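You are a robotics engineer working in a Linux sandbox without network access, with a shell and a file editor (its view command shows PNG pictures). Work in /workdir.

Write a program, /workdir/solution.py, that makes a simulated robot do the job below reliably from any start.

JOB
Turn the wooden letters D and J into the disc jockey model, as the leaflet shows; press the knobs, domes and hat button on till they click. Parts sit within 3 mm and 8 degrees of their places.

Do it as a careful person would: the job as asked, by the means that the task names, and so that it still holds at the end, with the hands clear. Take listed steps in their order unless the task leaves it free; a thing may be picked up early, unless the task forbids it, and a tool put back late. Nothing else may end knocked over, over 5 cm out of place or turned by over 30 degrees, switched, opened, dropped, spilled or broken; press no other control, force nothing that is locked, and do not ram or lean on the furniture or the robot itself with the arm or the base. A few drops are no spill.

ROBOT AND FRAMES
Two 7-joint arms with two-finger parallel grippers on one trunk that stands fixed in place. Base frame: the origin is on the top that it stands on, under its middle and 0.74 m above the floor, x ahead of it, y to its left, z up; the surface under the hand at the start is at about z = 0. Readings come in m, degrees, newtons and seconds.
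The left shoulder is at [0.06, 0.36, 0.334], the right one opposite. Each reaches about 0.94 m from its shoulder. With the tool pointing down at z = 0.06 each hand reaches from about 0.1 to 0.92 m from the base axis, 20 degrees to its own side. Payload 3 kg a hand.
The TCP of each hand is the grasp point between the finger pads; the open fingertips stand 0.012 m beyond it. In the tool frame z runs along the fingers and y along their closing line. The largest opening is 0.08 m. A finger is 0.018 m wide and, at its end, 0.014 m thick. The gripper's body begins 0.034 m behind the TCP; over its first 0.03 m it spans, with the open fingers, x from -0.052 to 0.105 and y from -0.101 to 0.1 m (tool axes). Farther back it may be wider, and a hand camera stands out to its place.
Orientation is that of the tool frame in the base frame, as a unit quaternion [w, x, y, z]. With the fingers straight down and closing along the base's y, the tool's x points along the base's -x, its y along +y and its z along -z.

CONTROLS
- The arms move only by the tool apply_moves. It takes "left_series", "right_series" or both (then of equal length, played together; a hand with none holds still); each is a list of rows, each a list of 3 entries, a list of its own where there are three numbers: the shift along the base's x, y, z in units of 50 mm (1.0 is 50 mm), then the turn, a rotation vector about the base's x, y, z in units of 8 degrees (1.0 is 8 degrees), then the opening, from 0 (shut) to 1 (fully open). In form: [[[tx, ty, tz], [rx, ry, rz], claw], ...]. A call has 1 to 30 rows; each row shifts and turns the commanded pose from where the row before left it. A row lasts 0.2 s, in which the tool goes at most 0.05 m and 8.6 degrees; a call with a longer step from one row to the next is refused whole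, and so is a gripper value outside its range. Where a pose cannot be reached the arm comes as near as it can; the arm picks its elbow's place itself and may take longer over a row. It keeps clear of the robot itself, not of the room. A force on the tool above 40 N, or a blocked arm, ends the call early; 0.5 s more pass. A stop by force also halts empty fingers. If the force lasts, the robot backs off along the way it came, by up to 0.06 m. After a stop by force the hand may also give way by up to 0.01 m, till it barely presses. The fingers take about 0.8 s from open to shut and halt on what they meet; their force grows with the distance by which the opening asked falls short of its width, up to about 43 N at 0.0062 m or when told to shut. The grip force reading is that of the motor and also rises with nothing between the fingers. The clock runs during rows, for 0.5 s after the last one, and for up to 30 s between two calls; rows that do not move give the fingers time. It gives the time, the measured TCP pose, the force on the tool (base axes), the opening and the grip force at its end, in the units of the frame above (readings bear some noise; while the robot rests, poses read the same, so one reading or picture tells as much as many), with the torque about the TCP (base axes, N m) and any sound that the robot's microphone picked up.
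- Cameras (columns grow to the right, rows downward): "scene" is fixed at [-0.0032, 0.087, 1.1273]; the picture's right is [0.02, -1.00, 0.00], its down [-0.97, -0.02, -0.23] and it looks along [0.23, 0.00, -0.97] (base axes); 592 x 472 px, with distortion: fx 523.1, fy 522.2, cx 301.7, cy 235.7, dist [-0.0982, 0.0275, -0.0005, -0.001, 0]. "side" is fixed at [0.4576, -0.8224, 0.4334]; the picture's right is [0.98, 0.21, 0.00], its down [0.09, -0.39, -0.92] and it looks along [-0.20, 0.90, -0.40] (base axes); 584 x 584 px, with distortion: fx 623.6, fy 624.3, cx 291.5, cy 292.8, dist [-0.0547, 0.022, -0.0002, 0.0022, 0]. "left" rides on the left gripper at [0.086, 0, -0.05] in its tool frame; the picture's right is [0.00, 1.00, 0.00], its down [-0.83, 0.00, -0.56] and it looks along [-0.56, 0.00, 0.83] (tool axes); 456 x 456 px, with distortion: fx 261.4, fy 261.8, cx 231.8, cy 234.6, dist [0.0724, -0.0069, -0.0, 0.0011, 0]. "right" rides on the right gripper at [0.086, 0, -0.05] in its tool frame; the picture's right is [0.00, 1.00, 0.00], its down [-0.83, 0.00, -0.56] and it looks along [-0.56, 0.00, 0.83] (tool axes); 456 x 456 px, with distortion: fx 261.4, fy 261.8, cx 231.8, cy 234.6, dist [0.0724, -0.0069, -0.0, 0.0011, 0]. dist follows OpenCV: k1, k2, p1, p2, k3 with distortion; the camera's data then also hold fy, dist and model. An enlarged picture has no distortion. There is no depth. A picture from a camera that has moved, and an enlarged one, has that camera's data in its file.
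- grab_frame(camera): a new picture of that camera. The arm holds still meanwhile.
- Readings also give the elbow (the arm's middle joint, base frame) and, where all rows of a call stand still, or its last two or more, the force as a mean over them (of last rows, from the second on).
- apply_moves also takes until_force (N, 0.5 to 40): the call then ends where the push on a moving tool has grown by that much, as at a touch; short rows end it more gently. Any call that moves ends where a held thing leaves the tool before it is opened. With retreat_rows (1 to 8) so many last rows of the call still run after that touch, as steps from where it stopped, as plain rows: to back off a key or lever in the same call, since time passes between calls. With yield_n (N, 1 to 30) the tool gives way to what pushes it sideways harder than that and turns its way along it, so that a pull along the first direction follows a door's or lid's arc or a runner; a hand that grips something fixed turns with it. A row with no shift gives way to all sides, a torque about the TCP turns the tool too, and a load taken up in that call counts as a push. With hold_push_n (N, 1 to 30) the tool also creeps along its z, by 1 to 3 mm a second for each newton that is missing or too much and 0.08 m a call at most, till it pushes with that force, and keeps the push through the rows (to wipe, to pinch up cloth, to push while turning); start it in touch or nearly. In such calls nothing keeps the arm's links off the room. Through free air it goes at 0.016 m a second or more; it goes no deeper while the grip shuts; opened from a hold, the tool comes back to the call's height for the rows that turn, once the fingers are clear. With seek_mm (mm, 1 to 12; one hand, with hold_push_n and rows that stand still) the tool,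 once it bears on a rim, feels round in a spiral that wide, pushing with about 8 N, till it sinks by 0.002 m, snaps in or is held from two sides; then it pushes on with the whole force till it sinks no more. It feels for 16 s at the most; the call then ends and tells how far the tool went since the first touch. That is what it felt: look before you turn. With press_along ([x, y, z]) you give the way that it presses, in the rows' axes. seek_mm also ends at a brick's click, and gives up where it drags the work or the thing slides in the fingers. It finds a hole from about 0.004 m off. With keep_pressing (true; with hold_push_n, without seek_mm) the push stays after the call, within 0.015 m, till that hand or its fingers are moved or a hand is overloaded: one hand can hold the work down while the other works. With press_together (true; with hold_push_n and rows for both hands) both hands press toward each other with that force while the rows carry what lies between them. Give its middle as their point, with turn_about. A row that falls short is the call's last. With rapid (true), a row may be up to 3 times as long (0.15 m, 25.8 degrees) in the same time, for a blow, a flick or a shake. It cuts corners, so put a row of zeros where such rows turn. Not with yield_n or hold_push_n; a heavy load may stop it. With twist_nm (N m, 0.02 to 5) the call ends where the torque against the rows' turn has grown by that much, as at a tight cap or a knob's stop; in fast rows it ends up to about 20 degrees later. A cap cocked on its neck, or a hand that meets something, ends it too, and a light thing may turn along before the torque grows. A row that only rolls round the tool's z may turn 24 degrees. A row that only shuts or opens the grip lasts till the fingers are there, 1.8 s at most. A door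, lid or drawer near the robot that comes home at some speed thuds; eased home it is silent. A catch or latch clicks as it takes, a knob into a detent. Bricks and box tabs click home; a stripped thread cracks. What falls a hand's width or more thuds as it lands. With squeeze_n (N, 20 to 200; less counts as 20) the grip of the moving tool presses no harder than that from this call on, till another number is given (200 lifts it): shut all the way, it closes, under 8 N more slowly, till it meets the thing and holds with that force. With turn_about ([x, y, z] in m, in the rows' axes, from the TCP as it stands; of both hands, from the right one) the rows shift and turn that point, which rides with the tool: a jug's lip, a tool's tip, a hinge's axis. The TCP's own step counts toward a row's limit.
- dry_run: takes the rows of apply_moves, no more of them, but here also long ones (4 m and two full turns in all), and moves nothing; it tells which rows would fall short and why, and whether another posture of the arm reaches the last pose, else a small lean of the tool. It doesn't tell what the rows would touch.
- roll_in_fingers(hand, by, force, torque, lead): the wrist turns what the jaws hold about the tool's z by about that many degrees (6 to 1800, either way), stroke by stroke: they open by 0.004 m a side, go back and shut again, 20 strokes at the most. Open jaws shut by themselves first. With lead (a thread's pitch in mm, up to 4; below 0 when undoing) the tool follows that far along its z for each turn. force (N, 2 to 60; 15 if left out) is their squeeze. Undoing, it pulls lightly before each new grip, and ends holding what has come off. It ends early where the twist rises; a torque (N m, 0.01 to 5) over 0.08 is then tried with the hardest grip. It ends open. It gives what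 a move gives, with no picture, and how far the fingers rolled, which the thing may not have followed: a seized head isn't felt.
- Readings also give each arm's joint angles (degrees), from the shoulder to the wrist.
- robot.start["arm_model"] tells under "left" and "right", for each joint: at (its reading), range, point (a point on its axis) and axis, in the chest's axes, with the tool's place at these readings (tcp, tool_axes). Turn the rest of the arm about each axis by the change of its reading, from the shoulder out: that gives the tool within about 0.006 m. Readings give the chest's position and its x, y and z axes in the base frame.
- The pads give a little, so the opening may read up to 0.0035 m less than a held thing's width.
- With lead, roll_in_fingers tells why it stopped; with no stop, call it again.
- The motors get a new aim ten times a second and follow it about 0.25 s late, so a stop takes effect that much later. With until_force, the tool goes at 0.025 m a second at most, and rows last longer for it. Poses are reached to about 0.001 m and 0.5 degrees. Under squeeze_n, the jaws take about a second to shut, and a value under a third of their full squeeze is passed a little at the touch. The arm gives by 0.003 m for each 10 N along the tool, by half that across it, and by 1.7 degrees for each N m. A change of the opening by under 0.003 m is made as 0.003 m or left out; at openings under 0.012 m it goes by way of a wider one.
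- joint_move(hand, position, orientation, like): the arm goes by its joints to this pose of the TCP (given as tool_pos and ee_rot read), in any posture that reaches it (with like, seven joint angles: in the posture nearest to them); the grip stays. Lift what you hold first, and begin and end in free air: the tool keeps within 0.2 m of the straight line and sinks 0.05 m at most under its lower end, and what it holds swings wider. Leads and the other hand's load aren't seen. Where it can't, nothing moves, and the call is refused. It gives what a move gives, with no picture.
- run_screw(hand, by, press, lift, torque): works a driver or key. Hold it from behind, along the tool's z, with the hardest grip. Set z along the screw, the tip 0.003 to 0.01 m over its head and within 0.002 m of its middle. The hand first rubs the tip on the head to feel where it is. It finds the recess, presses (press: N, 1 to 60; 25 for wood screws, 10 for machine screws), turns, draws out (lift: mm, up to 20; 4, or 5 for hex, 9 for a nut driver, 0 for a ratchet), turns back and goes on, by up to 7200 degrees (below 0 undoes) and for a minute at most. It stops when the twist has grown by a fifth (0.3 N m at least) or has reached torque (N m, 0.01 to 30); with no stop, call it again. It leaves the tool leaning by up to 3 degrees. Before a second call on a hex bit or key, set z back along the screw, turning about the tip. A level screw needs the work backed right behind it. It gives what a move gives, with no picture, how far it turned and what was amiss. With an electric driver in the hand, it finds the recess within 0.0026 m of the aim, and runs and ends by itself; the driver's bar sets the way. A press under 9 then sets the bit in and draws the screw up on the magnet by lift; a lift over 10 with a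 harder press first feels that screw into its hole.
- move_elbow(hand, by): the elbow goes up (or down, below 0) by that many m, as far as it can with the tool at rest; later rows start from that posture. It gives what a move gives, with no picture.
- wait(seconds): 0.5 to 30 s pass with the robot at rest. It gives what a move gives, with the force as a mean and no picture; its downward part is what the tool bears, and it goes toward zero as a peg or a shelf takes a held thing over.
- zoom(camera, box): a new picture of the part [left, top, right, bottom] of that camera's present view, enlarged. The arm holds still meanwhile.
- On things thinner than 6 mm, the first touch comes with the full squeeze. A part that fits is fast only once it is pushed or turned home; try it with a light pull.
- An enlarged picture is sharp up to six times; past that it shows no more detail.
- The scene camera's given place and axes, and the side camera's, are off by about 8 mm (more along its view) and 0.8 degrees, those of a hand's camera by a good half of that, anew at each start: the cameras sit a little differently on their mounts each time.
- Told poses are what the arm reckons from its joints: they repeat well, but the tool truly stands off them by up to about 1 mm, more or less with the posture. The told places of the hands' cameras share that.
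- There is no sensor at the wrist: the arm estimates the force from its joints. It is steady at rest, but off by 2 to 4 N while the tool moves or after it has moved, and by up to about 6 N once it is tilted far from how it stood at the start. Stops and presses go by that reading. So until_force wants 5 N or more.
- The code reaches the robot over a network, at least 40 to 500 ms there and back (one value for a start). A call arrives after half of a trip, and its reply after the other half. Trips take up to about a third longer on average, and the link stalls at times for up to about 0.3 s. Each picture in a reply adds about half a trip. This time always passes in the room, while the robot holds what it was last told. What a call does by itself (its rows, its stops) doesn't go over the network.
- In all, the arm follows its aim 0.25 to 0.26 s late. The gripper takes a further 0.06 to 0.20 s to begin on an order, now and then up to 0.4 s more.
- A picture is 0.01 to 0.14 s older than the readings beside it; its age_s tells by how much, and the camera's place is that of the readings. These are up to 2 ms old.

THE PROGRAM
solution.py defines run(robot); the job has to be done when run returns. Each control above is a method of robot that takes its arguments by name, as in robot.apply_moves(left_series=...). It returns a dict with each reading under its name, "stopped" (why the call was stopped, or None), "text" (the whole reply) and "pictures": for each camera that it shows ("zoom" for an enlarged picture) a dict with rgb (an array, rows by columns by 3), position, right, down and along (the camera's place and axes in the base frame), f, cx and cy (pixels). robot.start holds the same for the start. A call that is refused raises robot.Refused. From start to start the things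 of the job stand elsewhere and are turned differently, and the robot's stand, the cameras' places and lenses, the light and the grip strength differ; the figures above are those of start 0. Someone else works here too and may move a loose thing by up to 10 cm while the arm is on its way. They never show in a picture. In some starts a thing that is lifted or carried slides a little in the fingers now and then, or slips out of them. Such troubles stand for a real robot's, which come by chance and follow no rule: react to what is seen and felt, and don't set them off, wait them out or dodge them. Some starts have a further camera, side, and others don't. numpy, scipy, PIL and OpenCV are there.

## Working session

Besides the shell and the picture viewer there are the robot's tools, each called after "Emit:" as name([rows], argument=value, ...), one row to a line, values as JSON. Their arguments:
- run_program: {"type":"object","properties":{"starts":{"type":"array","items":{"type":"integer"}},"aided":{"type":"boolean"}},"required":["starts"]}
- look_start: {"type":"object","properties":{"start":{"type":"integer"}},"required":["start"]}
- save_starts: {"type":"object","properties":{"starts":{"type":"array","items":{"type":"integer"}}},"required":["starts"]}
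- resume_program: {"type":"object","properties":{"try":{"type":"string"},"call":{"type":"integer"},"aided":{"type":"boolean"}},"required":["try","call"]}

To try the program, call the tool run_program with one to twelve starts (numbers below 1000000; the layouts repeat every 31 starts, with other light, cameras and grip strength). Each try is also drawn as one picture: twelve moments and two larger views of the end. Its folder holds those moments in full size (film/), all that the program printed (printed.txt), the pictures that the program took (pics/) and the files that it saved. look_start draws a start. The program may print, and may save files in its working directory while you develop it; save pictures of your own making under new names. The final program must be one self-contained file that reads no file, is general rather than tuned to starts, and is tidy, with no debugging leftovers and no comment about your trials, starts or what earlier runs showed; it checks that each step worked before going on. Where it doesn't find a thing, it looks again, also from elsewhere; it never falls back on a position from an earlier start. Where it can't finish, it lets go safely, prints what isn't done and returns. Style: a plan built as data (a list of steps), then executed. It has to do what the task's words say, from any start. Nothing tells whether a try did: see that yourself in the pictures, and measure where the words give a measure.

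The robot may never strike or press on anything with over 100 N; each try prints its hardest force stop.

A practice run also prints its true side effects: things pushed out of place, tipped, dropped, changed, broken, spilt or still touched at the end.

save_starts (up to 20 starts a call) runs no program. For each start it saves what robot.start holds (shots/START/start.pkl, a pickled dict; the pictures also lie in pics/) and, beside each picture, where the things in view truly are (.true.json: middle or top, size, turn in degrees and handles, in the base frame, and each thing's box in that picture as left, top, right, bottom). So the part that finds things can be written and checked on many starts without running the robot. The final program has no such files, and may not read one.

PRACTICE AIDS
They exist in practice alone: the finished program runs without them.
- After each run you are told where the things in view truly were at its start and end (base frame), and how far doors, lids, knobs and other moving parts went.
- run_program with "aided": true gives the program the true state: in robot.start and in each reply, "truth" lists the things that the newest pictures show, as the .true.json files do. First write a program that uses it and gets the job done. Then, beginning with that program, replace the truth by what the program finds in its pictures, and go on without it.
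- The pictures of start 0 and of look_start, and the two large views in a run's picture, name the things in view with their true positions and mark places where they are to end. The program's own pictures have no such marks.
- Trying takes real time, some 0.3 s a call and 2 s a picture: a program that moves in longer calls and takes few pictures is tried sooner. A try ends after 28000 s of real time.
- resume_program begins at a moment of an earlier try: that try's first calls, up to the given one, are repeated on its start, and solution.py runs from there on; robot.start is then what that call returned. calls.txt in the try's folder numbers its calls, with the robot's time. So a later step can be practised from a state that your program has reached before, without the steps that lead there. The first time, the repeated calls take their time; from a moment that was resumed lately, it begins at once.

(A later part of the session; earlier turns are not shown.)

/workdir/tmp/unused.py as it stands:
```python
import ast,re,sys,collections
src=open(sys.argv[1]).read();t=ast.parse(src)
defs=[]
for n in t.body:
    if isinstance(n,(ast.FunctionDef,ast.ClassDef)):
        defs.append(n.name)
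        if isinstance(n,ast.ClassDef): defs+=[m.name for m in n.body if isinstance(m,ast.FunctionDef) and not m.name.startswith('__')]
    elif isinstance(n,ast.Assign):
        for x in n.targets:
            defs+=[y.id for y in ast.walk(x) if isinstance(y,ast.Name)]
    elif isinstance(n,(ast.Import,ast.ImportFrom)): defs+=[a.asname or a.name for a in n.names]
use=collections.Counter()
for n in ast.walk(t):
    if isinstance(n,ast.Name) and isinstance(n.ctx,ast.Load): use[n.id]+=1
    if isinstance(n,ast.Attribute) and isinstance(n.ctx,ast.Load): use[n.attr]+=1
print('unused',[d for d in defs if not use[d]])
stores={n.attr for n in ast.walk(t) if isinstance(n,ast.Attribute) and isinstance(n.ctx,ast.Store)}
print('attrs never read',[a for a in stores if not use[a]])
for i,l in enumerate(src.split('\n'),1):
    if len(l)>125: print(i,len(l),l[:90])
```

```bash
cd /workdir; sed -n 140,260p src/25_kit.py; cat src/65_reach.py
```

```text
def toy_arm(path):
    return (painted('green', slab(16, 18, (0, 13))) + painted('wood', *limb(path, 5), ball(path[-1], 6))
            + slot(7, 7))


REACHING_PATH = [(-3.4, -11.2, 6), (-14, -26, 6), (-15.2, -48, 6)]
RAISED_PATH = [(10.9, 0, 7), (22.8, 0, 9.7), (24.9, 0, 12.4), (24, 0, 38)]

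STAGE_PEGS = Kind(painted('wood', *both_sides(peg(3, STAGE_TOP, 11, 1), (43, -42, 0)),
                          *(tenon(18, 8, STAGE_TOP, 10.2, 1.1) + (x, y, 0) for x, y in ((-96, 30), (0, 24), (96, 30)))))
STAGE = Kind(painted('wood', slab(248.8, 158.8, (0, STAGE_TOP))) + STAGE_PEGS.pieces)
LEG = Kind(painted('white', lathe([(12, 0), (12, 40)])) + painted('wood', peg(3, 40, 21, 1.2)) + round_socket(3),
           ROUND, [(X, 24, [(0, 0, z) for z in (30, 20, 10)])])
DESK = Kind(painted('yellow', slab(136, 54, (0, 10))) + painted('wood', tenon(8, 18, 10, 7, 1.2))
            + painted('hole', *both_sides(patch(3.25, 10), 43 * X), *both_sides(patch(4.2, 0, -1), 43 * X)),
            2, [(Y, 54, [(x, 0, 6) for x in (0, 20, 45)]), (Z, 10, [(58, 0, 5), (20, 18, 5), (20, -18, 5)]),
                (X, 8, [(0, 0, 14.9)], 1.5), (Y, 18, [(0, 0, 14.9)], 2)])
RECORD = Kind(painted('black', lathe([(21, 0), (21, 9)], 48)) + painted('yellow', patch(8.1, 9))
              + painted('black', patch(4.5, 9, 2)),
              ROUND, [(X, 42, [(0, 0, 6), (0, 0, 3)]), (Z, 9, [(14, 0, 4.5)]), (X, 42, [(0, 0, 0)], 1)], 'yellow')
MIXER = Kind(painted('purple', slab(28, 48, (0, 14)))
             + painted('wood', *(peg(2.5, 14, 7, 1) + y * Y for y in (-13, 13))) + slot(8, 18),
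             2, [(Y, 48, [(0, 0, 7)]), (X, 28, [(0, 0, 7), (0, 14, 7)])])
KNOB = Kind(painted('orange', lathe([(7, 0), (7, 13.5), (5.5, 15)])) + round_socket(2.5),
            ROUND, [(X, 14, [(0, 0, 9), (0, 0, 5)])])
TROUSERS = Kind(painted('blue', slab(38, 24, (0, 46))) + painted('wood', tenon(18, 8, 46, 10, 1.2)) + slot(18, 8)
                + painted('white', *(shoe for y in (-12, 12) for shoe in both_sides(upright(np.vstack(
                    [patch(3, 0) + (x, 4, 0) for x in (4.5, 15)]), y)))),
                2, [(X, 38, [(0, 0, z) for z in (36, 23, 10)]),
                    (Y, 24, [(x, 0, z) for x in (0, 10) for z in (36, 23, 10)]), (Z, 56, [(0, 0, 28)])])
SHIRT = Kind(painted('green', prism([(19, 0), (36, 17), (36, 24), (-36, 24), (-36, 17), (-19, 0)], 24),
                     slab(35, 24, (24, 39)))
             + painted('wood', tenon(14, 8, 39, 9, 1.1), *both_sides(tenon(7, 7, 24, 10, 1.1), 27 * X)) + slot(18, 8),
             2, [(Y, 24, [(0, 0, 30), (0, 0, 19), (0, 0, 8), (22, 0, 16)]), (X, 72, [(0, 0, 20.5)]),
                 (Z, 48, [(0, 0, 24)])])
REACHING_ARM = Kind(toy_arm(REACHING_PATH), 1, [(X, 16, [(0, 1, 7)]), (Z, 13, [(0, 1, 6.5)])]
                    + round_rod(*REACHING_PATH[:2], [0.45], (0, 15, -15))
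                    + round_rod(*REACHING_PATH[1:], [0.45], (0, 15, -15, 30, -30, 68, -72, 90))
                    + [(turn(2, yaw * DEG) @ turn(1, roll * DEG) @ X, 12, REACHING_PATH[2:])
                       for yaw in (0, 25, -25) for roll in (0, 15, -15)])
RAISED_ARM = Kind(toy_arm(RAISED_PATH), 1, [(Y, 18, [(0, 0, 7), (3, 0, 7)]), (Z, 13, [(-2, 0, 6.5)]), (X, 38, [(11, 0, 10)])]
                  + round_rod(*RAISED_PATH[2:], (0.5, 0.63), (0, 79, 101, 90, 60, 120, 30, 150)))
HEAD = Kind(painted('orange', *letter_j()) + painted('wood', tenon(14, 8, 54, 7, 1.2)) + slot(14, 8), 1,
            [(Y, 20, [(0, 0, 49), (16, 0, 47), (17, 0, 30), (0, 0, 7), (-16, 0, 17)]), (X, 46, [(0, 0, 20)]),
             (X, 12, [(17, 0, 33)]), (Z, 61, [(0, 0, 30.5)])])
HAT = Kind(painted('red', *letter_d()) + painted('wood', tenon(7, 7, 34, 9, 1), peg(2.5, 43, 7, 1)) + slot(14, 8), 2,
           [(Y, 20, [(0, 0, 29), (18, 0, 16), (0, 0, 5)]), (X, 52, [(0, 0, 5)])])
HEADPHONES = Kind(painted('teal', slab(18, 16, (0, 8.7)), *headband()) + painted('hole', slab(7.6, 7.6, (-0.03, 8.73))),
                  2, [(Y, 16, [(0, 0, 4.5)]), (X, 68, [(0, 0, -28)]), (Y, 12, [(22, 0, -3.5), (31, 0, -26)]),
                      (X, 5.5, [(31.2, 0, -27)]),
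                      (unit(X + Z), 6, [(22, 0, -3.5)]), (X, 12, [(34.5, 0, -50)]), (Y, 26, [(34, 0, -50)])])
BUTTON = Kind(painted('white', lathe([(7.5, 0), (7.5, 11.5), (6, 13)])) + round_socket(2.5),
              ROUND, [(X, 15, [(0, 0, 7)]), (X, 15, [(0, 0, 3.5)])])
SPEAKER = Kind(painted('black', slab(44, 40, (0, 62))) + painted('wood', peg(3, 62, 8, 1.2)) + slot(18, 8)
               + cone(16.1, 21, 2.3, 4.9) + cone(7.8, 47, 1.1, 2.4),
               1, [(axis, width, [(0, 0, z) for z in (50, 31, 12)]) for axis, width in ((X, 44), (Y, 40))])
DOME = Kind(painted('pink', lathe([(12, 0), (12, 13.4), (10.8, 18.5), (9, 21.2), (6.1, 24)]))
            + round_socket(3), ROUND, [(X, 24, [(0, 0, 8)])])
CAPS = (KNOB, BUTTON, DOME)

FINGER = Kind(painted('black', block((-8.8, 8.8), (0, 9.5), (-5.8, 9.5)))
              + painted('white', block((-8.8, 8.8), (9.5, 14.4), (-5.8, 9.5)), np.vstack(
                  [block((-8.4, 8.4), (8.2, 15.8), (-5.8,)), block((-12.2, 12.2), (20.5, 28.5), (-30,))])))

# ----------------------------------------------------------------------------
# Choosing grasps, and the lanes along which a hand comes and goes
# ----------------------------------------------------------------------------

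SLACK = 0.008     # the fingers open so much wider than the part
STANDOFF = 0.04   # the empty hand comes and goes so far along its fingers
LEAST_GAP = 0.0008
HAND_UNDERSIDE = np.array([[(x, y, z) for x, y, z in (
    (0.108, 0.01 * s, -0.047), (0.016, 0.1 * s, -0.0335), (-0.016, 0.1 * s, -0.0335), (0.029, 0.1 * s, -0.055),
    (-0.029, 0.1 * s, -0.055), (-0.05, 0.015 * s, -0.044))] for s in np.linspace(-1, 1, 21)])
WRIST_RING = turn(2, np.arange(8) * 45 * DEG) @ [0.05, 0, -0.2]
PAD_OFFSETS = np.array([*itertools.product((0, -4, 4), [0], (2, 5, 7, 8.7)), *itertools.product((-6, 6), [0], (7.5, 9))])


@dataclass(eq=False)
class Grasps:
    """Tool poses in a part's frame, with the width that each holds, its cost, and which of them are turned alike."""
    poses: np.ndarray
    widths: np.ndarray
    costs: np.ndarray
    groups: np.ndarray

    @staticmethod
    def single(pose, width):
        return Grasps(pose[None], np.array([width]), np.zeros(1), np.zeros(1, int))


@lru_cache
def grasps_of(kind, lever=np.inf):
    """Grasps all round each pinch of a kind, up to a lever from its socket's axis, in which the pads meet nothing else.

    Deep, central and near the socket is cheap.
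    """
    found, cloud = [], kind.shape.cloud.astype(np.float32)
    ways = itertools.product(enumerate(kind.pinches), np.arange(24) * 15 * DEG, (0, np.pi))
    for group, ((rank, (axis, width, places, *extra)), angle, flip) in enumerate(ways):
        across = unit(np.cross(axis, Z if abs(axis[2]) < 0.99 else X))
        rot = np.c_[across, axis, np.cross(across, axis)] @ turn(1, angle) @ turn(2, flip)
        for place, offset in itertools.product([p for p in np.array(places) if norm(p[:2]) * MM < lever], PAD_OFFSETS):
            pose = frame(rot, (place - rot @ offset) * MM)
            fingers, hand = hand_distances(cloud, pose, width * MM + SLACK)
            if fingers > 1.5 * MM and hand > 2 * MM and hand_distances(cloud, pose, width * MM)[0] > -0.9 * MM:
                cost = 0.04 * rank + 0.012 * offset[0] ** 2 + 0.004 * offset[2] ** 2 + 0.012 * norm(place[:2])
                found.append((pose, width * MM, cost + sum(extra), group))
    return Grasps(*map(np.array, zip(*found)))


def backed(pose, distance=STANDOFF):
    return pose @ frame(pos=-distance * Z)


def stations(start, end, step):
    """Poses along a straight way, at most a step apart, without its start."""
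    count = int(gap(start, end)[0] / step) + 1
    return frame(start[:3, :3], np.linspace(start[:3, 3], end[:3, 3], count + 1)[1:])


def tightness(gaps, least):
    """The cost of gaps at the fingers and at the hand's body; infinite if they are too narrow."""
    if gaps[0] < least or gaps[1] < least + 2 * MM:
        return np.inf
    return 150 * max(0, 3 * MM - gaps[0]) + 80 * max(0, 9 * MM - gaps[1])


def follow_ways(chain, space, q, ways, least=0.01):
    """Where postures end up along each of several ways from one pose, and the cost of close calls and wild swings."""
    ends, room, berth, swing = [], np.full(len(q), np.inf), np.full(len(q), np.inf), np.zeros(len(q))
    for way in ways:
        here = q
        for pose in way:
            before, distance = here, gap(chain.tool(here), pose)[0]
            here, fine = chain.follow(here, pose)
            outer, own = space.arm_gaps(chain, here)
            room = np.minimum.reduce([room, outer, own - 0.008, np.where(fine, 0.25 * chain.margin(here), 0)])
            berth = np.minimum(berth, own)
            swing = np.maximum(swing, travel_of(before, here) / np.maximum(distance, 0.02))
        ends.append(here)
    costs = 30 * np.maximum(0.025 - room, 0) + 20 * np.maximum(0.055 - berth, 0) + 0.2 * np.maximum(swing - 5, 0)
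    return ends, np.where(room > least, costs, np.inf)


def lane_postures(chain, space, pose, ways):
    """The postures at the far end of the first way from which the arm gets along all, with their costs, the best first."""
    q, valid = chain.solve(pose[None], 24)
    q = q[valid]
    q = q[np.minimum(*space.arm_gaps(chain, q)) > 0.006] if len(q) else q
    if not len(q):
        return q, np.zeros(0)
    ends, costs = follow_ways(chain, space, q, [[pose, *way] for way in ways])
    costs += chain.awkwardness(q)
    order = np.argsort(costs)[:np.isfinite(costs).sum()]
    return ends[0][order], costs[order]


def least_awkwardness(chain, poses):
    solutions = (chain.solve(chunk, 12) for chunk in np.array_split(poses, len(poses) // 400 + 1))
    return np.concatenate([np.where(valid, chain.awkwardness(q), np.inf).min(1) for q, valid in solutions])


@dataclass
class Lane:
    """How a hand gets to a part and away."""
    part: Body
    grasp: np.ndarray      # the tool's pose in the part's frame
    width: float
    ways: list             # tool poses from the part out to the entry, and out to the exit
    space: Space           # what stands close by
    slide: np.ndarray      # by which the part is pushed over the table, if at all
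    postures: np.ndarray = None  # in which the arm may enter, the best first

    @property
    def pose(self):
        return self.part.pose @ self.grasp

    def allows(self, pose):
        """Whether the lane still serves for a pose a little off the one that it was made for."""
        distance, angle = gap(pose, self.pose)
        planned, actual = (self.space.hand_gaps(p, self.width + SLACK) for p in (self.pose, pose))
        return distance < 8 * MM and angle < 8 * DEG and np.all(actual > np.minimum(planned - 2 * MM, 0))


class Site:
    """The ways in which one hand can get at a part in any of several poses at one place, to take it or to leave it.

    A table holds the costs by grasp and pose; its entries rise as they are checked, first for the hand, then for the arm.
    With a slide, the hand pushes the part so far over the table before it lifts.
    """

    def __init__(self, hand, part, part_poses, grasps, placing, least_gap=LEAST_GAP, given_costs=0, slide=0 * X):
        cell = hand.cell
        self.hand, self.part, self.grasps, self.placing, self.least_gap = hand, part, grasps, placing, least_gap
        self.slide = slide
        self.parts = [Body(part.kind, pose) for pose in part_poses]
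        self.space = cell.space(hand, hand.other.rest_posture(self.parts[0].centre), more=self.parts[:1], without=[part])
        self.around = cell.near(self.parts[0].centre, 0.19 + norm(slide), without=[part])
        cloth = cell.cloth[cKDTree(self.parts[0].cloud).query(cell.cloth, distance_upper_bound=0.04)[0] > 0.03]
        self.close = Space(self.around, cloth, self.space.corner, None)
        leans = np.arccos(np.clip(-grasps.poses[:, :3, 2] @ part_poses[:, 2, :3].T, -1, 1))
        costs = given_costs + 0.4 * (leans / (45 * DEG)) ** 2
        rows, columns = np.nonzero(np.isfinite(costs) & (leans < 100 * DEG))
        poses = part_poses[columns] @ grasps.poses[rows]
        hopeful = self.in_the_open(poses, grasps.widths[rows] + SLACK)
        if slide.any():
            hopeful = hopeful[self.in_the_open(shifted(poses[hopeful], slide), grasps.widths[rows[hopeful]] + SLACK)]
        entries, poses = (rows[hopeful], columns[hopeful]), poses[hopeful]
        _, first, family = np.unique(grasps.groups[entries[0]] * len(part_poses) + entries[1],
                                     return_index=True, return_inverse=True)
        self.awkwardness = np.full(costs.shape, np.inf)
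        self.awkwardness[entries] = least_awkwardness(hand.chain, poses[first])[family]
        self.costs = costs + self.awkwardness
        self.costs[entries] += cell.rng.normal(0, cell.whim, len(first))[family]
        for pose in hand.shunned:
            distance, angle = gap(poses, pose)
            self.costs[entries] += 2 * np.exp(-(distance / 0.03) ** 2 - (angle / (20 * DEG)) ** 2)
        self.checks_left, self.misgivings, self.lanes = np.full(costs.shape, 2), np.zeros(costs.shape), {}

    @property
    def barred(self):
        """A column that is infinite for the grasps that are of no use here, and zero for the others."""
        return np.where(np.isfinite(self.costs).any(1, keepdims=True), 0, np.inf)

    def in_the_open(self, poses, openings):
        """A quick sieve: the indices of the poses with the fingers above their floor and the hand above all else."""
        origin, tops, kept = self.parts[0].centre - 0.3, np.zeros((150, 150)), np.arange(len(poses))

        def cells(points):
            return tuple(np.moveaxis(np.clip((points - origin)[..., :2] / 0.004, 0, 149).astype(int), -1, 0))

        np.maximum.at(tops, cells(self.close.points), self.close.points[:, 2])
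        for corner, side in itertools.product(box_corners(FINGER_BOXES[:1])[1::2], (1, -1)):
            tips = carry(poses[kept], corner * [1, side, 1]) + poses[kept, :3, 1] * side * openings[kept, None] / 2
            kept = kept[tips[:, 2] - self.hand.cell.floor_under(tips) > self.least_gap]
        for corners in HAND_UNDERSIDE:
            points = carry(poses[kept], corners)
            kept = kept[np.all(points[..., 2] > tops[cells(points)] + self.least_gap + 2 * MM, -1)]
        for corners in np.split(np.vstack([box_corners(HAND_BOXES), WRIST_RING]), len(HAND_BOXES) + 1):
            kept = kept[self.close.bounds_gap(carry(poses[kept], corners)).min(-1) > self.least_gap + 2 * MM]
        return kept

    def refine(self, entry):
        rise = self.check_arm(entry) if entry in self.lanes else self.check_hand(entry)
        self.costs[entry] += rise
        self.checks_left[entry] -= 1

    def check_hand(self, entry):
        part, grasp, width = self.parts[entry[1]], self.grasps.poses[entry[0]], self.grasps.widths[entry[0]]
        pose, load = part.pose @ grasp, Body(part.kind, inverse(grasp))
        end, opening = shifted(pose, self.slide), width + SLACK
        loaded = opening if self.slide.any() else width

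        def passage(start, end, opening, step=0.018, by_part=True):
            for station in stations(start, end, step):
                gaps = self.close.hand_gaps(station, opening)
                if by_part:
                    gaps = np.minimum(gaps, np.add(hand_distances(part.cloud, station, opening), 0.5 * MM))
                yield tightness(gaps, self.least_gap)

        def costs():
            yield from passage(pose, pose, opening)
            yield from passage(pose, end, loaded, 0.01, by_part=False)
            yield from passage(pose, standoff, opening)
            riders = np.vstack([finger_balls(loaded), load_balls(load)])
            tops.append(self.close.clear_above(shifted(end, STANDOFF * UP), riders))
            yield from passage(end, tops[0], loaded, by_part=False)
            tops.append(self.space.clear_above(standoff, finger_balls(opening)))
            yield from passage(standoff, tops[1], opening)

        standoff, tops, worst = backed(pose), [], 0
        for cost in costs():
            worst = max(worst, cost)
            if np.isinf(worst):
                return worst
        sweep = stations(pose, end, 0.06) if self.slide.any() else []
        ways = [[*sweep, *stations(end, tops[0], 0.06)], [standoff, *stations(standoff, tops[1], 0.06)]]
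        self.lanes[entry] = Lane(part, grasp, width, ways if self.placing else ways[::-1], self.close, self.slide)
        return worst + self.blindness(part, pose, width)

    def blindness(self, part, pose, width):
        """A cost for what the camera would miss, from just above: of the part, or of what lies round its seat."""
        hover = shifted(pose, 0.02 * UP)
        eye, screens = carry(hover, CAMERA_MOUNT[:3, 3]), finger_bodies(hover, width)
        points = part.cloud[::len(part.shape.cloud) // 12]
        if self.placing:
            seat = part.pose[:3, 3]
            points = np.vstack([seat + 0.005 * UP + turn(2, np.arange(6) * 60 * DEG) @ (r * X) for r in (0.007, 0.018)])
            screens.append(part.moved(frame(pos=0.02 * UP)))
        return (0.8 if self.placing else 2.5) * np.mean(nearest_depth(self.around + screens, eye, points - eye) < 0.93)

    def check_arm(self, entry):
        lane = self.lanes[entry]
        lane.postures, costs = lane_postures(self.hand.chain, self.space, lane.pose, lane.ways)
        if not len(costs):
            self.misgivings[self.grasps.groups == self.grasps.groups[entry[0]], entry[1]] += 0.7
        return costs[0] - self.awkwardness[entry] if len(costs) else np.inf


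def best_lanes(sites, limit=np.inf, effort=3000, haste=0.1):
    """The cheapest grasp that passes all checks at all sites: its cost and its lane at each.

    Each check that an entry has yet to pass counts against it by a growing haste, so that not all near equals are tried.
    """
    grasp_costs = sites[0].grasps.costs
    rows = np.arange(len(grasp_costs))
    for _ in range(effort):
        rows = rows[grasp_costs[rows] + sum(site.costs[rows].min(1) for site in sites) < limit]
        if not len(rows):
            break
        ranks = [site.costs[rows] + (haste + site.misgivings[rows] / 2) * site.checks_left[rows] for site in sites]
        best = np.argmin(grasp_costs[rows] + sum(rank.min(1) for rank in ranks))
        entries = {site: (rows[best], rank[best].argmin()) for site, rank in zip(sites, ranks)}
        site = max(sites, key=lambda site: site.checks_left[entries[site]])
        if not site.checks_left[entries[site]]:
            return (grasp_costs[rows[best]] + sum(site.costs[entries[site]] for site in sites),
                    [site.lanes[entries[site]] for site in sites])
        site.refine(entries[site])
        haste += 0.002 * np.isfinite(site.costs[entries[site]])
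    return np.inf, None
```

```bash
cd /workdir; cat dev/e11.py; cat dev/build.sh; cat dev/hooks.py | head -80; ls runs/047_start339 runs/040_start339 | head -30; tail -20 runs/047_start339/log.txt
```

```text
def run(robot):
    now=robot.start;robot.start=pickle.load(open('/workdir/shots/339/start.pkl','rb'))
    cell=Cell(robot);hand=cell.hands[0];cell.call('wait',seconds=0.5)
    for h in cell.hands: h.asked_opening=h.opening
    hand.glide(shifted(hand.pose,0.08*UP),0.08)
    cell.first_look()
    for hand in cell.hands: hand.calibrate()
    views=cell.survey();cell.find_furniture(views)
    say('stage',desc(cell.model[0]))
    cell.model+=[s.body(cell.model[0]) for s in PLAN[:5]]
    cell.identify(views,cell.table_middle,TABLE[1]/2)
    say('missing',[KNAME[k] for k in cell.missing()],[desc(b) for b in cell.loose])
    cell.patience=16
    while (step:=cell.next_step()) and step.name!='trousers':
        say('==',step.name,cell.attempts[step])
        attempt(cell,step.name,work_on,step);cell.attempts[step]+=1
        if cell.done(step):
            cell.forget_setbacks()
            if step.inspected: attempt(cell,'inspection',Cell.inspect)
    attempt(cell,'inspection',Cell.inspect)
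    print([s.name for s in PLAN if cell.done(s)])
#!/bin/bash
# build.sh dev [files] -> development solution.py (with hooks, #F lines dropped); build.sh -> final program (#D lines dropped)
cd /workdir
if [ $# = 0 ]; then cat src/[1-9]*.py | grep -v '#D$' | sed 's/  #F$//' > solution.py
else shift; cat src/[1-9]*.py dev/hooks.py "$@" | grep -v '#F$' > solution.py; fi
python -c "compile(open('/workdir/solution.py').read(),'s','exec')" && wc -l solution.py
cat src/[1-9]*.py | grep -oE '^(def|class) \w+|^[A-Z_]+ =' | sed 's/^def //;s/^class //' | sort | uniq -d | sed 's/^/DUPLICATE /'


# ---- development hooks
import pickle,time,os,types,traceback
np.set_printoptions(suppress=True,linewidth=200,precision=3)
KINDS={k:v for k,v in globals().items() if isinstance(v,Kind)}
KNAME={v:k for k,v in KINDS.items()}
def pack(o):
    if isinstance(o,View): return dict(_='view',raw=o.raw,focal=o.focal,middle=o.middle,told=o.told,riders=pack(o.riders),balls=o.balls,cam=id(o.camera),corr=o.camera.correction,cov=o.camera.covariance,gain=o.camera.gain)
    if isinstance(o,Body): return dict(_='body',kind=KNAME[o.kind],pose=o.pose,step=o.step and o.step.name)
    if isinstance(o,Kind): return dict(_='kind',kind=KNAME[o])
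    if isinstance(o,(list,tuple)): return [pack(x) for x in o]
    if isinstance(o,dict): return {k:pack(x) for k,x in o.items()}
    return o
def unbody(o):
    if isinstance(o,list): return [unbody(x) for x in o]
    return o and Body(KINDS[o['kind']],o['pose'],next((s for s in PLAN if s.name==o.get('step')),None))
def dump(name,**kw): pickle.dump(pack(kw),open(name+'.pkl','wb'))
T0=time.time();CALLS=[0];CELL=[]
LOG=[None]
def say(*a):
    if LOG[0] is None: LOG[0]=open('log.txt','a') if '/runs/' in os.getcwd() else __import__('sys').stdout
    print('[%4.0f|%4.0f|%4.0f|%d]'%(CELL[0].reply['time'],time.time()-T0,time.process_time(),CALLS[0]),*a,flush=True,file=LOG[0])
def desc(b):
    R=b.pose[:3,:3];return '%s(%.0f,%.0f,%.1f)y%.0f%s'%(KNAME[b.kind][:7],*(b.centre/MM),np.arctan2(R[1,0],R[0,0])/DEG,'' if R[2,2]>.999 else '^%.0f'%(np.arccos(R[2,2])/DEG))
def diff(a,b,axes=np.eye(3)):
    return '%s mm %s deg'%(((b[:3,3]-a[:3,3])@axes/MM).round(2),(vector_of(b[:3,:3]@a[:3,:3].T)@axes/DEG).round(1))
_init=Cell.__init__
def init(self,robot): _init(self,robot);CELL[:]=[self]
Cell.__init__=init
_call=Cell.call
def call(self,name,**kw):
    def note(ok):
        if name=='joint_move': pickle.dump(dict(kw,ok=ok,before=before,after={h.side:h.q for h in self.hands},opening={h.side:h.opening for h in self.hands},t=self.reply['time']),open('moves.pkl','ab'))
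    before={h.side:h.q for h in self.hands}
    try: r=_call(self,name,**kw)
    except self.robot.Refused as e: say('   refused',name,str(e)[:90]);note(False);raise
    note(True)
    CALLS[0]+=1;return r
Cell.call=call
def checkpoint(c,name):
    if not os.path.exists('start.pkl'): pickle.dump(c.start0 if hasattr(c,'start0') else c.robot.start,open('start.pkl','wb'))
    dump('cp_'+name,calls=CALLS[0],clicked=[s.name for s in c.pressed],reply={k:v for k,v in c.reply.items() if k!='pictures'},corner=c.corner,doubt=c.doubt,cloth=c.cloth,furniture=c.furniture,model=c.model,loose=c.loose,
         hands=[dict(cam=vars(h.camera),offsets=np.array(h.offsets),asked=h.asked_opening,parked=h.parked,drift=h.drift,load=h.load,width=h.load_width) for h in c.hands])
def restore(robot,path):
    d=pickle.load(open(path,'rb'));st=pickle.load(open(os.path.dirname(path)+'/start.pkl','rb'))
    c=Cell(types.SimpleNamespace(start=st));c.start0=st;CALLS[0]=d['calls']
    if robot: c.robot=robot
    c.reply=d['reply'];c.corner,c.doubt,c.cloth=d['corner'],d['doubt'],d['cloth'];c.furniture,c.model,c.loose=(unbody(d[k]) for k in ('furniture','model','loose'))
    c.pressed={s for s in PLAN if s.name in d["clicked"]}
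    for h,s in zip(c.hands,d['hands']):
        h.calibrated=True
        vars(h.camera).update(s['cam']);h.offsets=list(s['offsets']);h.asked_opening,h.parked,h.drift,h.load,h.load_width=s['asked'],s['parked'],s['drift'],unbody(s['load']),s['width']
    return c
KIT=[s.kind for s in PLAN]
KEPT=[0]
def keep(view,bodies,others):
    if '/runs/' not in os.getcwd(): return
    im=np.clip(view.rgb,0,255).astype('u1').copy()
    for b in bodies:
        e=visible_edges(view,b,[o for o in list(bodies)+list(others) if o is not b],300)
        for p in view.project(carry(b.pose,e.points(b.shape)))[0]: cv2.circle(im,tuple(np.round(p*8).astype(int)),7,(255,0,0) if b.kind is HEADPHONES else (0,255,255),-1,cv2.LINE_AA,3)
    os.makedirs('ov',exist_ok=True);KEPT[0]+=1
    cv2.imwrite('ov/%04d_%d.jpg'%(CALLS[0],KEPT[0]),im[...,::-1],[1,85])
    pickle.dump(pack(dict(view=view,bodies=list(bodies),others=list(others))),open('ov/%04d_%d.pkl'%(CALLS[0],KEPT[0]),'wb'))
def sounds(c): return [l for l in c.reply['text'].split('\n') if not l.startswith(('left','right','chest','time','stopped'))]
def resumed(robot):
    return RESUME and restore(robot,'/workdir/runs/%s/cp_%s.pkl'%RESUME)
RESUME=None
runs/040_start339:
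calls.txt
film.png
printed.txt
solution.py

runs/047_start339:
calls.txt
film.png
log.txt
moves.pkl
ov
printed.txt
solution.py
[1283|1007| 380|385]    watch [ 0.48 -0.78 -0.06] mm [1.1 2.1 1.2] deg share 0.92 last 0.88 of 160 sd [0.22 0.22 0.26]
[1286|1009| 380|387]    watch [ 0.55 -0.84 -0.06] mm [0.8 1.1 1.7] deg share 0.89 last 0.92 of 92 sd [0.19 0.18 0.21]
[1289|1011| 380|388]    nudged [  1.05 -24.04  -0.98] mm [0.2 0.1 0.5] deg [ 1.   1.5 -1.4] []
[1293|1013| 380|390] == left record 15
[1293|1013| 380|390] review [0.445 0.1   0.   ]
[1310|1026| 381|400]    model [ 0.14 -0.37 -0.52] mm [ 0.  -0.   0.1] deg share 0.91 of 2770
[1310|1026| 381|400]    verify front knob [-0.28 -0.02  0.15] mm [ 0.4 -0.7  0.3] deg views 1 share 0.89 of 85 colour 0.87 rival 0.00
[1310|1026| 382|400]    verify rear knob [-0.32 -0.15 -0.26] mm [-0.2  0.3 -0.1] deg views 2 share 0.95 of 172 colour 0.83 rival 0.00
[1310|1026| 382|400]    verify right record [ 0.12  0.11 -0.82] mm [1.5 0.4 0.2] deg views 2 share 0.94 of 301 colour 0.86 rival 0.00
[1310|1027| 383|400]    examine RECORD(445,105,4.3)y114^178 views 3 share 0.91 colour 0.96 rival 0.76
[1310|1055| 410|400] TROUBLE left record Setback('there is no way to take the part') 
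[1310|1055| 410|400] review [0.311 0.03  0.   ]
[1348|1074| 411|406]    model [-0.33  0.25 -0.18] mm [ 0. -0.  0.] deg share 0.92 of 3926
[1348|1075| 411|406]    verify front knob [-0.   -0.1   0.15] mm [ 0.2 -1.2 -0. ] deg views 3 share 0.93 of 195 colour 0.89 rival 0.00
[1348|1075| 412|406]    verify rear knob [-0.13  0.13  0.2 ] mm [ 0.5 -0.7  0.8] deg views 3 share 0.93 of 212 colour 0.84 rival 0.00
[1348|1075| 412|406]    verify right record [ 0.08  0.18 -0.37] mm [ 0.7 -0.1 -0.3] deg views 3 share 0.98 of 442 colour 0.87 rival 0.00
[1363|1085| 413|412]    model [ 0.21 -0.02  0.07] mm [ 0.  -0.  -0.1] deg share 0.93 of 4175
[1363|1085| 414|412]    verify front knob [-0.18 -0.19  0.13] mm [ 0.4 -0.  -0.2] deg views 3 share 0.97 of 245 colour 0.88 rival 0.00
[1363|1085| 414|412]    verify rear knob [-0.44  0.09  0.21] mm [0.4 0.7 0.5] deg views 3 share 0.96 of 242 colour 0.84 rival 0.00
[1363|1085| 414|412]    verify right record [ 0.1   0.16 -0.35] mm [ 0.7  0.5 -0.4] deg views 3 share 0.95 of 482 colour 0.87 rival 0.00
```

```bash
cd /workdir; dev/build.sh dev dev/e11.py
```

```text
3379 solution.py
```

Emit:
resume_program(try="040_start339", call=259)

```text
start 339: the program ran to its end; ended at 1094 s after 365 calls; force stops 0; side effects: none; picture: runs/048_start339/film.png
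truly, at the start (base frame, m): model stage middle [0.336, 0.061, 0.015], turned -91.0 degrees; toy speaker middle [0.422, 0.562, 0.035], turned 69.0 degrees; desk leg middle [0.448, 0.421, 0.037], turned 98.0 degrees; toy record middle [0.21, 0.178, 0.005], turned 21.0 degrees; toy speaker middle [0.591, 0.344, 0.035], turned 24.0 degrees; desk leg middle [0.304, 0.292, 0.037], turned -70.0 degrees; toy record middle [0.466, 0.305, 0.011], turned -122.0 degrees; desk top middle [0.305, 0.402, 0.015], turned -90.0 degrees; mixer block middle [0.214, 0.533, 0.011], turned -160.0 degrees; trouser block middle [0.471, -0.038, 0.028], turned 147.0 degrees; shirt block middle [0.249, -0.214, 0.03], turned -89.0 degrees; reaching arm middle [0.265, -0.293, 0.012], turned -89.0 degrees; raised arm middle [0.285, -0.112, 0.025], turned 24.0 degrees; j-shaped head middle [0.608, -0.18, 0.031], turned -137.0 degrees; d-shaped hat middle [0.34, -0.233, 0.031], turned 170.0 degrees; toy headphones middle [0.468, -0.176, 0.017], turned 150.0 degrees
truly, at the end (base frame, m): model stage middle [0.336, 0.062, 0.015], turned -91.0 degrees; toy speaker middle [0.422, 0.562, 0.035], turned 69.0 degrees; desk leg middle [0.295, 0.105, 0.049], turned 29.0 degrees; toy record middle [0.295, 0.105, 0.073], turned -1.0 degrees; toy speaker middle [0.591, 0.344, 0.035], turned 24.0 degrees; desk leg middle [0.294, 0.019, 0.049], turned -78.0 degrees; toy record middle [0.294, 0.019, 0.073], turned 114.0 degrees; desk top middle [0.295, 0.062, 0.067], turned 89.0 degrees; mixer block middle [0.295, 0.062, 0.079], turned 89.0 degrees; trouser block middle [0.471, -0.038, 0.028], turned 147.0 degrees; shirt block middle [0.249, -0.214, 0.03], turned -89.0 degrees; reaching arm middle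 [0.265, -0.293, 0.012], turned -89.0 degrees; raised arm middle [0.285, -0.112, 0.025], turned 24.0 degrees; j-shaped head middle [0.608, -0.18, 0.031], turned -137.0 degrees; d-shaped hat middle [0.34, -0.233, 0.031], turned 170.0 degrees; toy headphones middle [0.468, -0.176, 0.017], turned 150.0 degrees
front knob: the part is not where it was
['left desk leg', 'right desk leg', 'desk top', 'left record', 'right record', 'mixer', 'rear knob', 'front knob']
```

```bash
cd /workdir; grep -vE "watch|verify|model \[" runs/048_start339/log.txt | cut -c1-190 | tail -70
```

```text
[ 561| 376|  23|85]    examine BUTTON(425,11,-5.9)y-91^82 views 5 share 0.46 colour 0.50 rival -2.87
[ 561| 377|  23|85]    examine BUTTON(485,-309,11.9)y4 views 4 share 0.89 colour 0.83 rival 0.85
[ 576| 384|  24|92]    examine BUTTON(484,-309,12.6)y142 views 6 share 0.89 colour 0.83 rival 0.59
[ 576| 385|  25|92]    examine SPEAKER(591,345,34.9)y24 views 5 share 0.94 colour 0.88 rival 0.94
[ 593| 395|  27|100]    examine SPEAKER(591,345,35.2)y24 views 7 share 0.94 colour 0.89 rival 0.97
[ 608| 405|  30|106]    examine SPEAKER(591,345,35.3)y24 views 8 share 0.93 colour 0.89 rival 0.94
[ 624| 415|  32|112]    examine SPEAKER(591,345,35.3)y24 views 10 share 0.93 colour 0.87 rival 0.93
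[ 624| 416|  33|112]    examine SPEAKER(422,563,35.1)y69 views 4 share 0.95 colour 0.95 rival 0.85
[ 637| 423|  34|118]    examine SPEAKER(422,563,35.4)y69 views 6 share 0.97 colour 0.87 rival 0.84
[ 637| 423|  34|118] missing [] ['HAT(340,-234,28.8)y-10', 'HEAD(608,-180,30.1)y-137', 'KNOB(420,462,12.8)y152', 'KNOB(452,358,13.5)y-126', 'SHIRT(249,-214,29.6)y-89', 'RAISED_(285,-112,25.1
[ 637| 423|  34|118] == mixer 0
[ 637| 431|  41|118] take MIXER(213,534,10.9)y-160 left cost 2.39 w 48 lean 30 30 
[ 658| 441|  42|127]    miss [-0.32 -0.42 -0.02] mm [-0.1 -0.1 -0.2] deg width 47.3 force 44 [2.2 2.8 0. ]
[ 662| 445|  42|130]    load [-0.3  -0.   -0.05] mm [-0.2 -0.1 -0.1] deg firm 0.95 slid 0.95 got 0.95 of 199
[ 667| 450|  42|134]    load [-0.23 -0.02 -0.05] mm [-0.2  0.1 -0.1] deg firm 0.94 slid 0.96 got 0.94 of 197
[ 669| 452|  42|136]    load [-0.21 -0.02 -0.07] mm [-0.3  0.  -0. ] deg firm 0.94 slid 0.95 got 0.94 of 197
[ 671| 454|  42|138]    load [-0.17 -0.01 -0.1 ] mm [-0.3  0.  -0. ] deg firm 0.97 slid 0.97 got 0.97 of 197
[ 674| 459|  42|140]    push 9 True [-0.21 -0.3   0.79] mm [ 0.1 -0.  -0. ] deg [1.7 1.1 0.2] []
[ 678| 463|  42|144] == rear knob 0
[ 678| 464|  44|144] take KNOB(452,358,13.5)y-126 left cost 0.90 w 14 lean 15 15 
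[ 693| 472|  44|154]    miss [-0.02  0.34  0.69] mm [ 0.   0.  -0.1] deg width 12.8 force 44 [ 2.3  1.8 -0.5]
[ 697| 475|  44|157]    load [-0.78  0.01  0.24] mm [ 0.1 -1.2  0. ] deg firm 0.93 slid 0.94 got 0.93 of 57
[ 700| 478|  44|160]    load [-0.89 -0.02  0.4 ] mm [ 0.  -1.1  0. ] deg firm 0.92 slid 0.92 got 0.92 of 56
[ 701| 482|  44|162]    load [-0.89 -0.04  0.37] mm [ 0.1 -1.1  0. ] deg firm 0.92 slid 0.95 got 0.92 of 56
[ 703| 484|  44|164]    load [-0.92 -0.    0.39] mm [-0.  -1.1 -0. ] deg firm 0.97 slid 0.99 got 0.97 of 56
[ 706| 489|  44|166]    push 9 True [ 0.19 -0.54  0.23] mm [-0.1 -0.2 -0. ] deg [ 0.9  1.2 -2.4] ['heard: snap']
[ 711| 491|  45|170] == front knob 0
[ 711| 492|  45|170] take KNOB(420,462,12.8)y152 left cost 0.76 w 14 lean 15 15 
[ 723| 499|  45|179] TROUBLE front knob Setback('the part is not where it was') 
[ 723| 499|  45|179] == front knob 1
[ 727| 500|  45|182] review [0.422 0.462 0.   ]
[ 738| 507|  46|188]    examine KNOB(362,409,13.7)y120 views 3 share 0.93 colour 0.95 rival 0.90
[ 747| 512|  47|192]    examine KNOB(362,409,13.8)y-3 views 5 share 0.92 colour 0.96 rival 0.69
[ 747| 513|  47|192] take KNOB(362,409,13.8)y-3 left cost 0.83 w 14 lean 15 15 
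[ 760| 520|  47|201]    miss [0.04 0.62 0.93] mm [-0.   0.1 -0.3] deg width 13.0 force 44 [1.5 1.9 0.7]
[ 763| 524|  47|204]    load [-0.67 -0.01  0.22] mm [-0.1 -1.  -0. ] deg firm 0.99 slid 0.99 got 0.99 of 58
[ 768| 529|  48|208]    load [-0.6  -0.04  0.26] mm [-0.  -0.8 -0. ] deg firm 0.96 slid 0.97 got 0.96 of 57
[ 769| 530|  48|210]    load [-0.6  -0.05  0.24] mm [ 0.1 -0.8  0. ] deg firm 0.94 slid 0.95 got 0.94 of 57
[ 771| 533|  48|212]    load [-0.53 -0.02  0.22] mm [-0.  -0.7 -0. ] deg firm 0.95 slid 0.95 got 0.95 of 57
[ 774| 537|  48|214]    push 9 True [ 0.08 -0.01  0.96] mm [-0.1  0.1  0.1] deg [ 2.   1.1 -0.8] []
[ 776| 541|  48|215]    push 18 True [ 0.3  -0.7   0.96] mm [0. 0. 0.] deg [ 2.   2.2 -0.7] []
[ 780| 545|  48|219] == front knob 2
[ 791| 556|  49|227]    push 31 True [-0.11 -0.98  0.67] mm [-0.1 -0.  -0.2] deg [0.8 0.7 2.9] ['heard: snap']
[ 820| 576|  51|246] review [0.336 0.062 0.   ]
[ 830| 583|  53|252]    examine RECORD(481,173,4.6)y92^178 views 3 share 0.98 colour 0.98 rival 0.77
[ 830| 583|  53|252] == left record 0
[ 830| 645| 114|252] take RECORD(481,173,4.6)y92^178 right cost 2.07 w 42 lean 0 0 aside
[ 882| 673| 115|265]    miss [-0.42  0.34  0.01] mm [-0.3 -0.2 -0.1] deg width 40.6 force 44 [-0.5  0.7  1.1]
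[ 886| 676| 115|268]    load [-0.77  0.01 -0.5 ] mm [0.2 1.  0. ] deg firm 0.93 slid 0.92 got 0.93 of 130
[ 893| 684| 115|273]    load [-0.91  0.06 -0.34] mm [-0.4  1.  -0. ] deg firm 0.94 slid 0.96 got 0.94 of 129
[ 900| 690| 115|275]    push 5 True [-0.63  0.14  0.21] mm [0.2 0.1 0.3] deg [-0.9 -0.8  1.6] []
[ 906| 693| 115|278] == left record 1
[ 906| 693| 115|278] review [0.239 0.3   0.   ]
[ 922| 704| 116|287]    examine RECORD(240,301,10.5)y-118^179 views 3 share 0.99 colour 1.00 rival 0.78
[ 922| 735| 147|287] take RECORD(240,301,10.5)y-118^179 right cost 13.26 w 42 lean 30 60 aside
[ 976| 761| 147|299]    miss [ 0.39 -0.03  0.29] mm [ 0.3  0.3 -0.1] deg width 40.1 force 44 [0.5 1.4 4.2]
[ 980| 765| 147|302]    load [ 0.23  0.1  -0.4 ] mm [ 0.2 -0.  -0.1] deg firm 1.00 slid 1.00 got 1.00 of 99
[ 987| 772| 148|306]    load [ 1.17 -0.02  0.92] mm [ 0.3  4.8 -0.2] deg firm 0.85 slid 0.86 got 0.85 of 127
[ 994| 779| 148|308]    push 5 True [-0.12 -0.4  -0.38] mm [ 0.   0.1 -0.2] deg [ 3.9 -0.4  3. ] []
[ 999| 782| 148|311] == left record 2
[ 999| 782| 148|311] review [0.36 0.44 0.  ]
[1018| 850| 149|320]    examine RECORD(365,437,26.8)y-2^90 views 3 share 0.99 colour 0.85 rival 0.81
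[1023| 854| 150|324]    examine RECORD(365,436,26.8)y179^90 views 5 share 0.96 colour 0.87 rival 0.76
[1023| 859| 154|324] take RECORD(365,436,26.8)y179^90 left cost 3.39 w 42 lean 30 60 
[1039| 869| 154|333]    miss [-0.21  0.2   0.04] mm [0.3 0.3 0.1] deg width 40.4 force 44 [1.6 2.1 1.2]
[1043| 873| 155|336]    load [-0.    0.02  0.07] mm [-0.   0.7 -0. ] deg firm 1.00 slid 1.00 got 1.00 of 113
[1049| 880| 155|340]    load [0.06 0.   0.04] mm [0.  0.6 0. ] deg firm 0.96 slid 0.96 got 0.96 of 115
[1051| 883| 155|342]    load [-0.08  0.01  0.  ] mm [-0.  -0.1 -0.1] deg firm 0.99 slid 0.98 got 0.99 of 118
[1053| 885| 155|344]    load [-0.01 -0.01  0.06] mm [-0.   0.5 -0. ] deg firm 0.89 slid 0.88 got 0.89 of 115
[1057| 890| 155|346]    push 9 True [ 0.25  0.25 -0.51] mm [ 0.3 -0.1  0.1] deg [2.2 2.8 0.8] []
```

View /workdir/runs/048_start339/film.png

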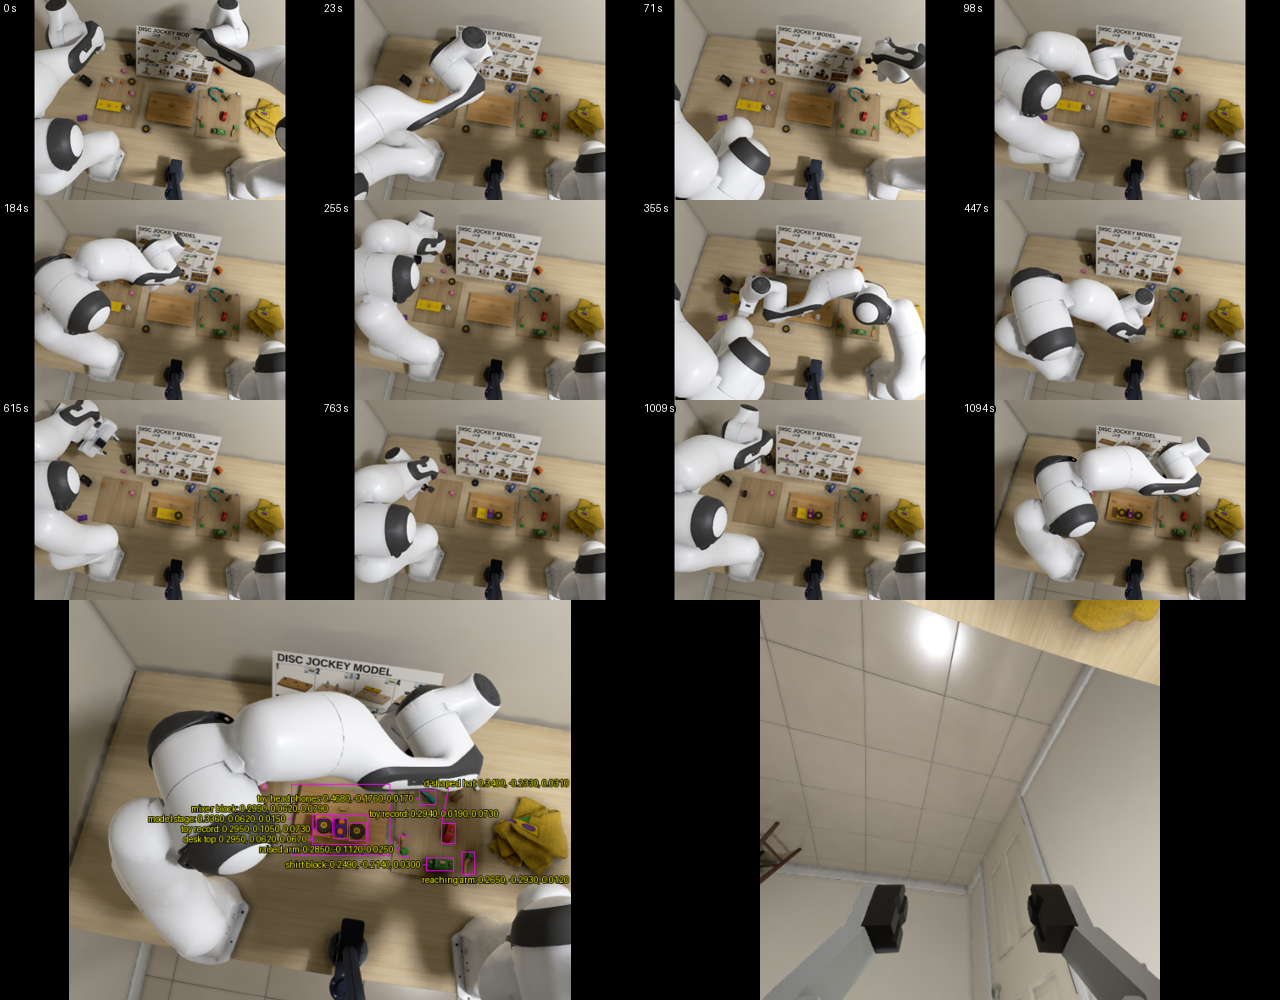

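```bash
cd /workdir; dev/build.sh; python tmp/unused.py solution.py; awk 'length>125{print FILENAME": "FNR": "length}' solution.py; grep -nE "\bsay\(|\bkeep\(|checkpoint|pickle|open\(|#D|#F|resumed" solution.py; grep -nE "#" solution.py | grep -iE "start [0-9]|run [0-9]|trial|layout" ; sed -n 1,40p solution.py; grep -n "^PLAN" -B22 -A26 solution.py
```

```text
3263 solution.py
unused []
attrs never read []
1979:        hopeful = self.in_the_open(poses, grasps.widths[rows] + SLACK)
1981:            hopeful = hopeful[self.in_the_open(shifted(poses[hopeful], slide), grasps.widths[rows[hopeful]] + SLACK)]
1999:    def in_the_open(self, poses, openings):
"""Builds the wooden disc jockey model from its kit.

Each part is described as a few convex pieces of known size and colour. The hands' cameras find the parts by their paint
and locate them by their edges. PLAN lists the leaflet's steps; run() works through it, always on the first open step.
For each, a grasp is chosen that serves both where the part lies and where it goes, with stops on the table for turning
it over if need be. The part is steered onto its peg picture by picture, pushed home and looked at.

Lengths are in metres and angles in radians, except in the descriptions of shapes, which are in millimetres.
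"""
import itertools
from collections import Counter
from contextlib import contextmanager
from dataclasses import dataclass
from functools import cached_property, lru_cache

import cv2
import numpy as np
from scipy import ndimage
from scipy.spatial import ConvexHull, cKDTree
from scipy.spatial.transform import Rotation

cv2.setNumThreads(0)

MM = 0.001
DEG = np.pi / 180
UP = np.array([0.0, 0.0, 1.0])


# ----------------------------------------------------------------------------
# Frames
# ----------------------------------------------------------------------------

def frame(rot=None, pos=None):
    """A 4 x 4 pose (or a stack of them) from a rotation and a position."""
    rot = np.eye(3) if rot is None else np.asarray(rot, float)
    pos = np.zeros(3) if pos is None else np.asarray(pos, float)
    out = np.zeros(np.broadcast_shapes(rot.shape[:-2], pos.shape[:-1]) + (4, 4))
    out[..., :3, :3], out[..., :3, 3], out[..., 3, 3] = rot, pos, 1
    return out

2520-            self.review(self.model[0].centre * [1, 1, 0])
2521-
2522-
2523-# ----------------------------------------------------------------------------
2524-# The plan, in the leaflet's order
2525-# ----------------------------------------------------------------------------
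2526-
2527-@dataclass(eq=False)
2528-class Step:
2529-    name: str
2530-    kind: Kind
2531-    seat: tuple          # where its socket's mouth comes to lie, in mm in the stage's frame
2532-    depth: float         # how far the peg reaches into it, in mm
2533-    after: tuple = ()    # the steps that it stands on
2534-    clicks: bool = False
2535-    binds: bool = False  # whether it is lopsided, and so can jam part way down its peg
2536-    inspected: bool = False  # whether the model is looked over after it, before further parts get in the way
2537-
2538-    def body(self, stage):
2539-        return Body(self.kind, stage.pose @ frame(pos=np.array(self.seat) * MM), self)
2540-
2541-
2542:PLAN = [
2543-    Step('left desk leg', LEG, (-43, -42, 18), 11),
2544-    Step('right desk leg', LEG, (43, -42, 18), 11),
2545-    Step('desk top', DESK, (0, -42, 58), 21, ('left desk leg', 'right desk leg')),
2546-    Step('left record', RECORD, (-43, -42, 68), 11, ('desk top',)),
2547-    Step('right record', RECORD, (43, -42, 68), 11, ('desk top',)),
2548-    Step('mixer', MIXER, (0, -42, 68), 7, ('desk top',)),
2549-    Step('rear knob', KNOB, (0, -29, 82), 7, ('mixer',), clicks=True),
2550-    Step('front knob', KNOB, (0, -55, 82), 7, ('mixer',), clicks=True, inspected=True),
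2551-    Step('trousers', TROUSERS, (0, 24, 18), 10.2),
2552-    Step('shirt', SHIRT, (0, 24, 64), 10, ('trousers',)),
2553-    Step('reaching arm', REACHING_ARM, (-27, 24, 88), 10, ('shirt',), binds=True),
2554-    Step('raised arm', RAISED_ARM, (27, 24, 88), 10, ('shirt',), binds=True),
2555-    Step('J head', HEAD, (0, 24, 103), 9, ('shirt',)),
2556-    Step('D hat', HAT, (0, 24, 157), 7, ('J head',)),
2557-    Step('headphones', HEADPHONES, (0, 24, 191.6), 15.4, ('D hat',)),
2558-    Step('hat button', BUTTON, (0, 24, 200.3), 7, ('headphones',), clicks=True),
2559-    Step('left speaker', SPEAKER, (-96, 30, 18), 10.2),
2560-    Step('right speaker', SPEAKER, (96, 30, 18), 10.2),
2561-    Step('left dome', DOME, (-96, 30, 80), 8, ('left speaker',), clicks=True),
2562-    Step('right dome', DOME, (96, 30, 80), 8, ('right speaker',), clicks=True),
2563-]
2564-
2565-
2566-# ----------------------------------------------------------------------------
2567-# Planning the moves of a part
2568-# ----------------------------------------------------------------------------
```

```bash
cd /workdir; rm -rf /tmp/src_049; cp -r src /tmp/src_049; cp solution.py /tmp/final_049.py; ls runs | grep -E "start3(4[1-9]|5[0-9])$"
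```

```text
(no output)
```

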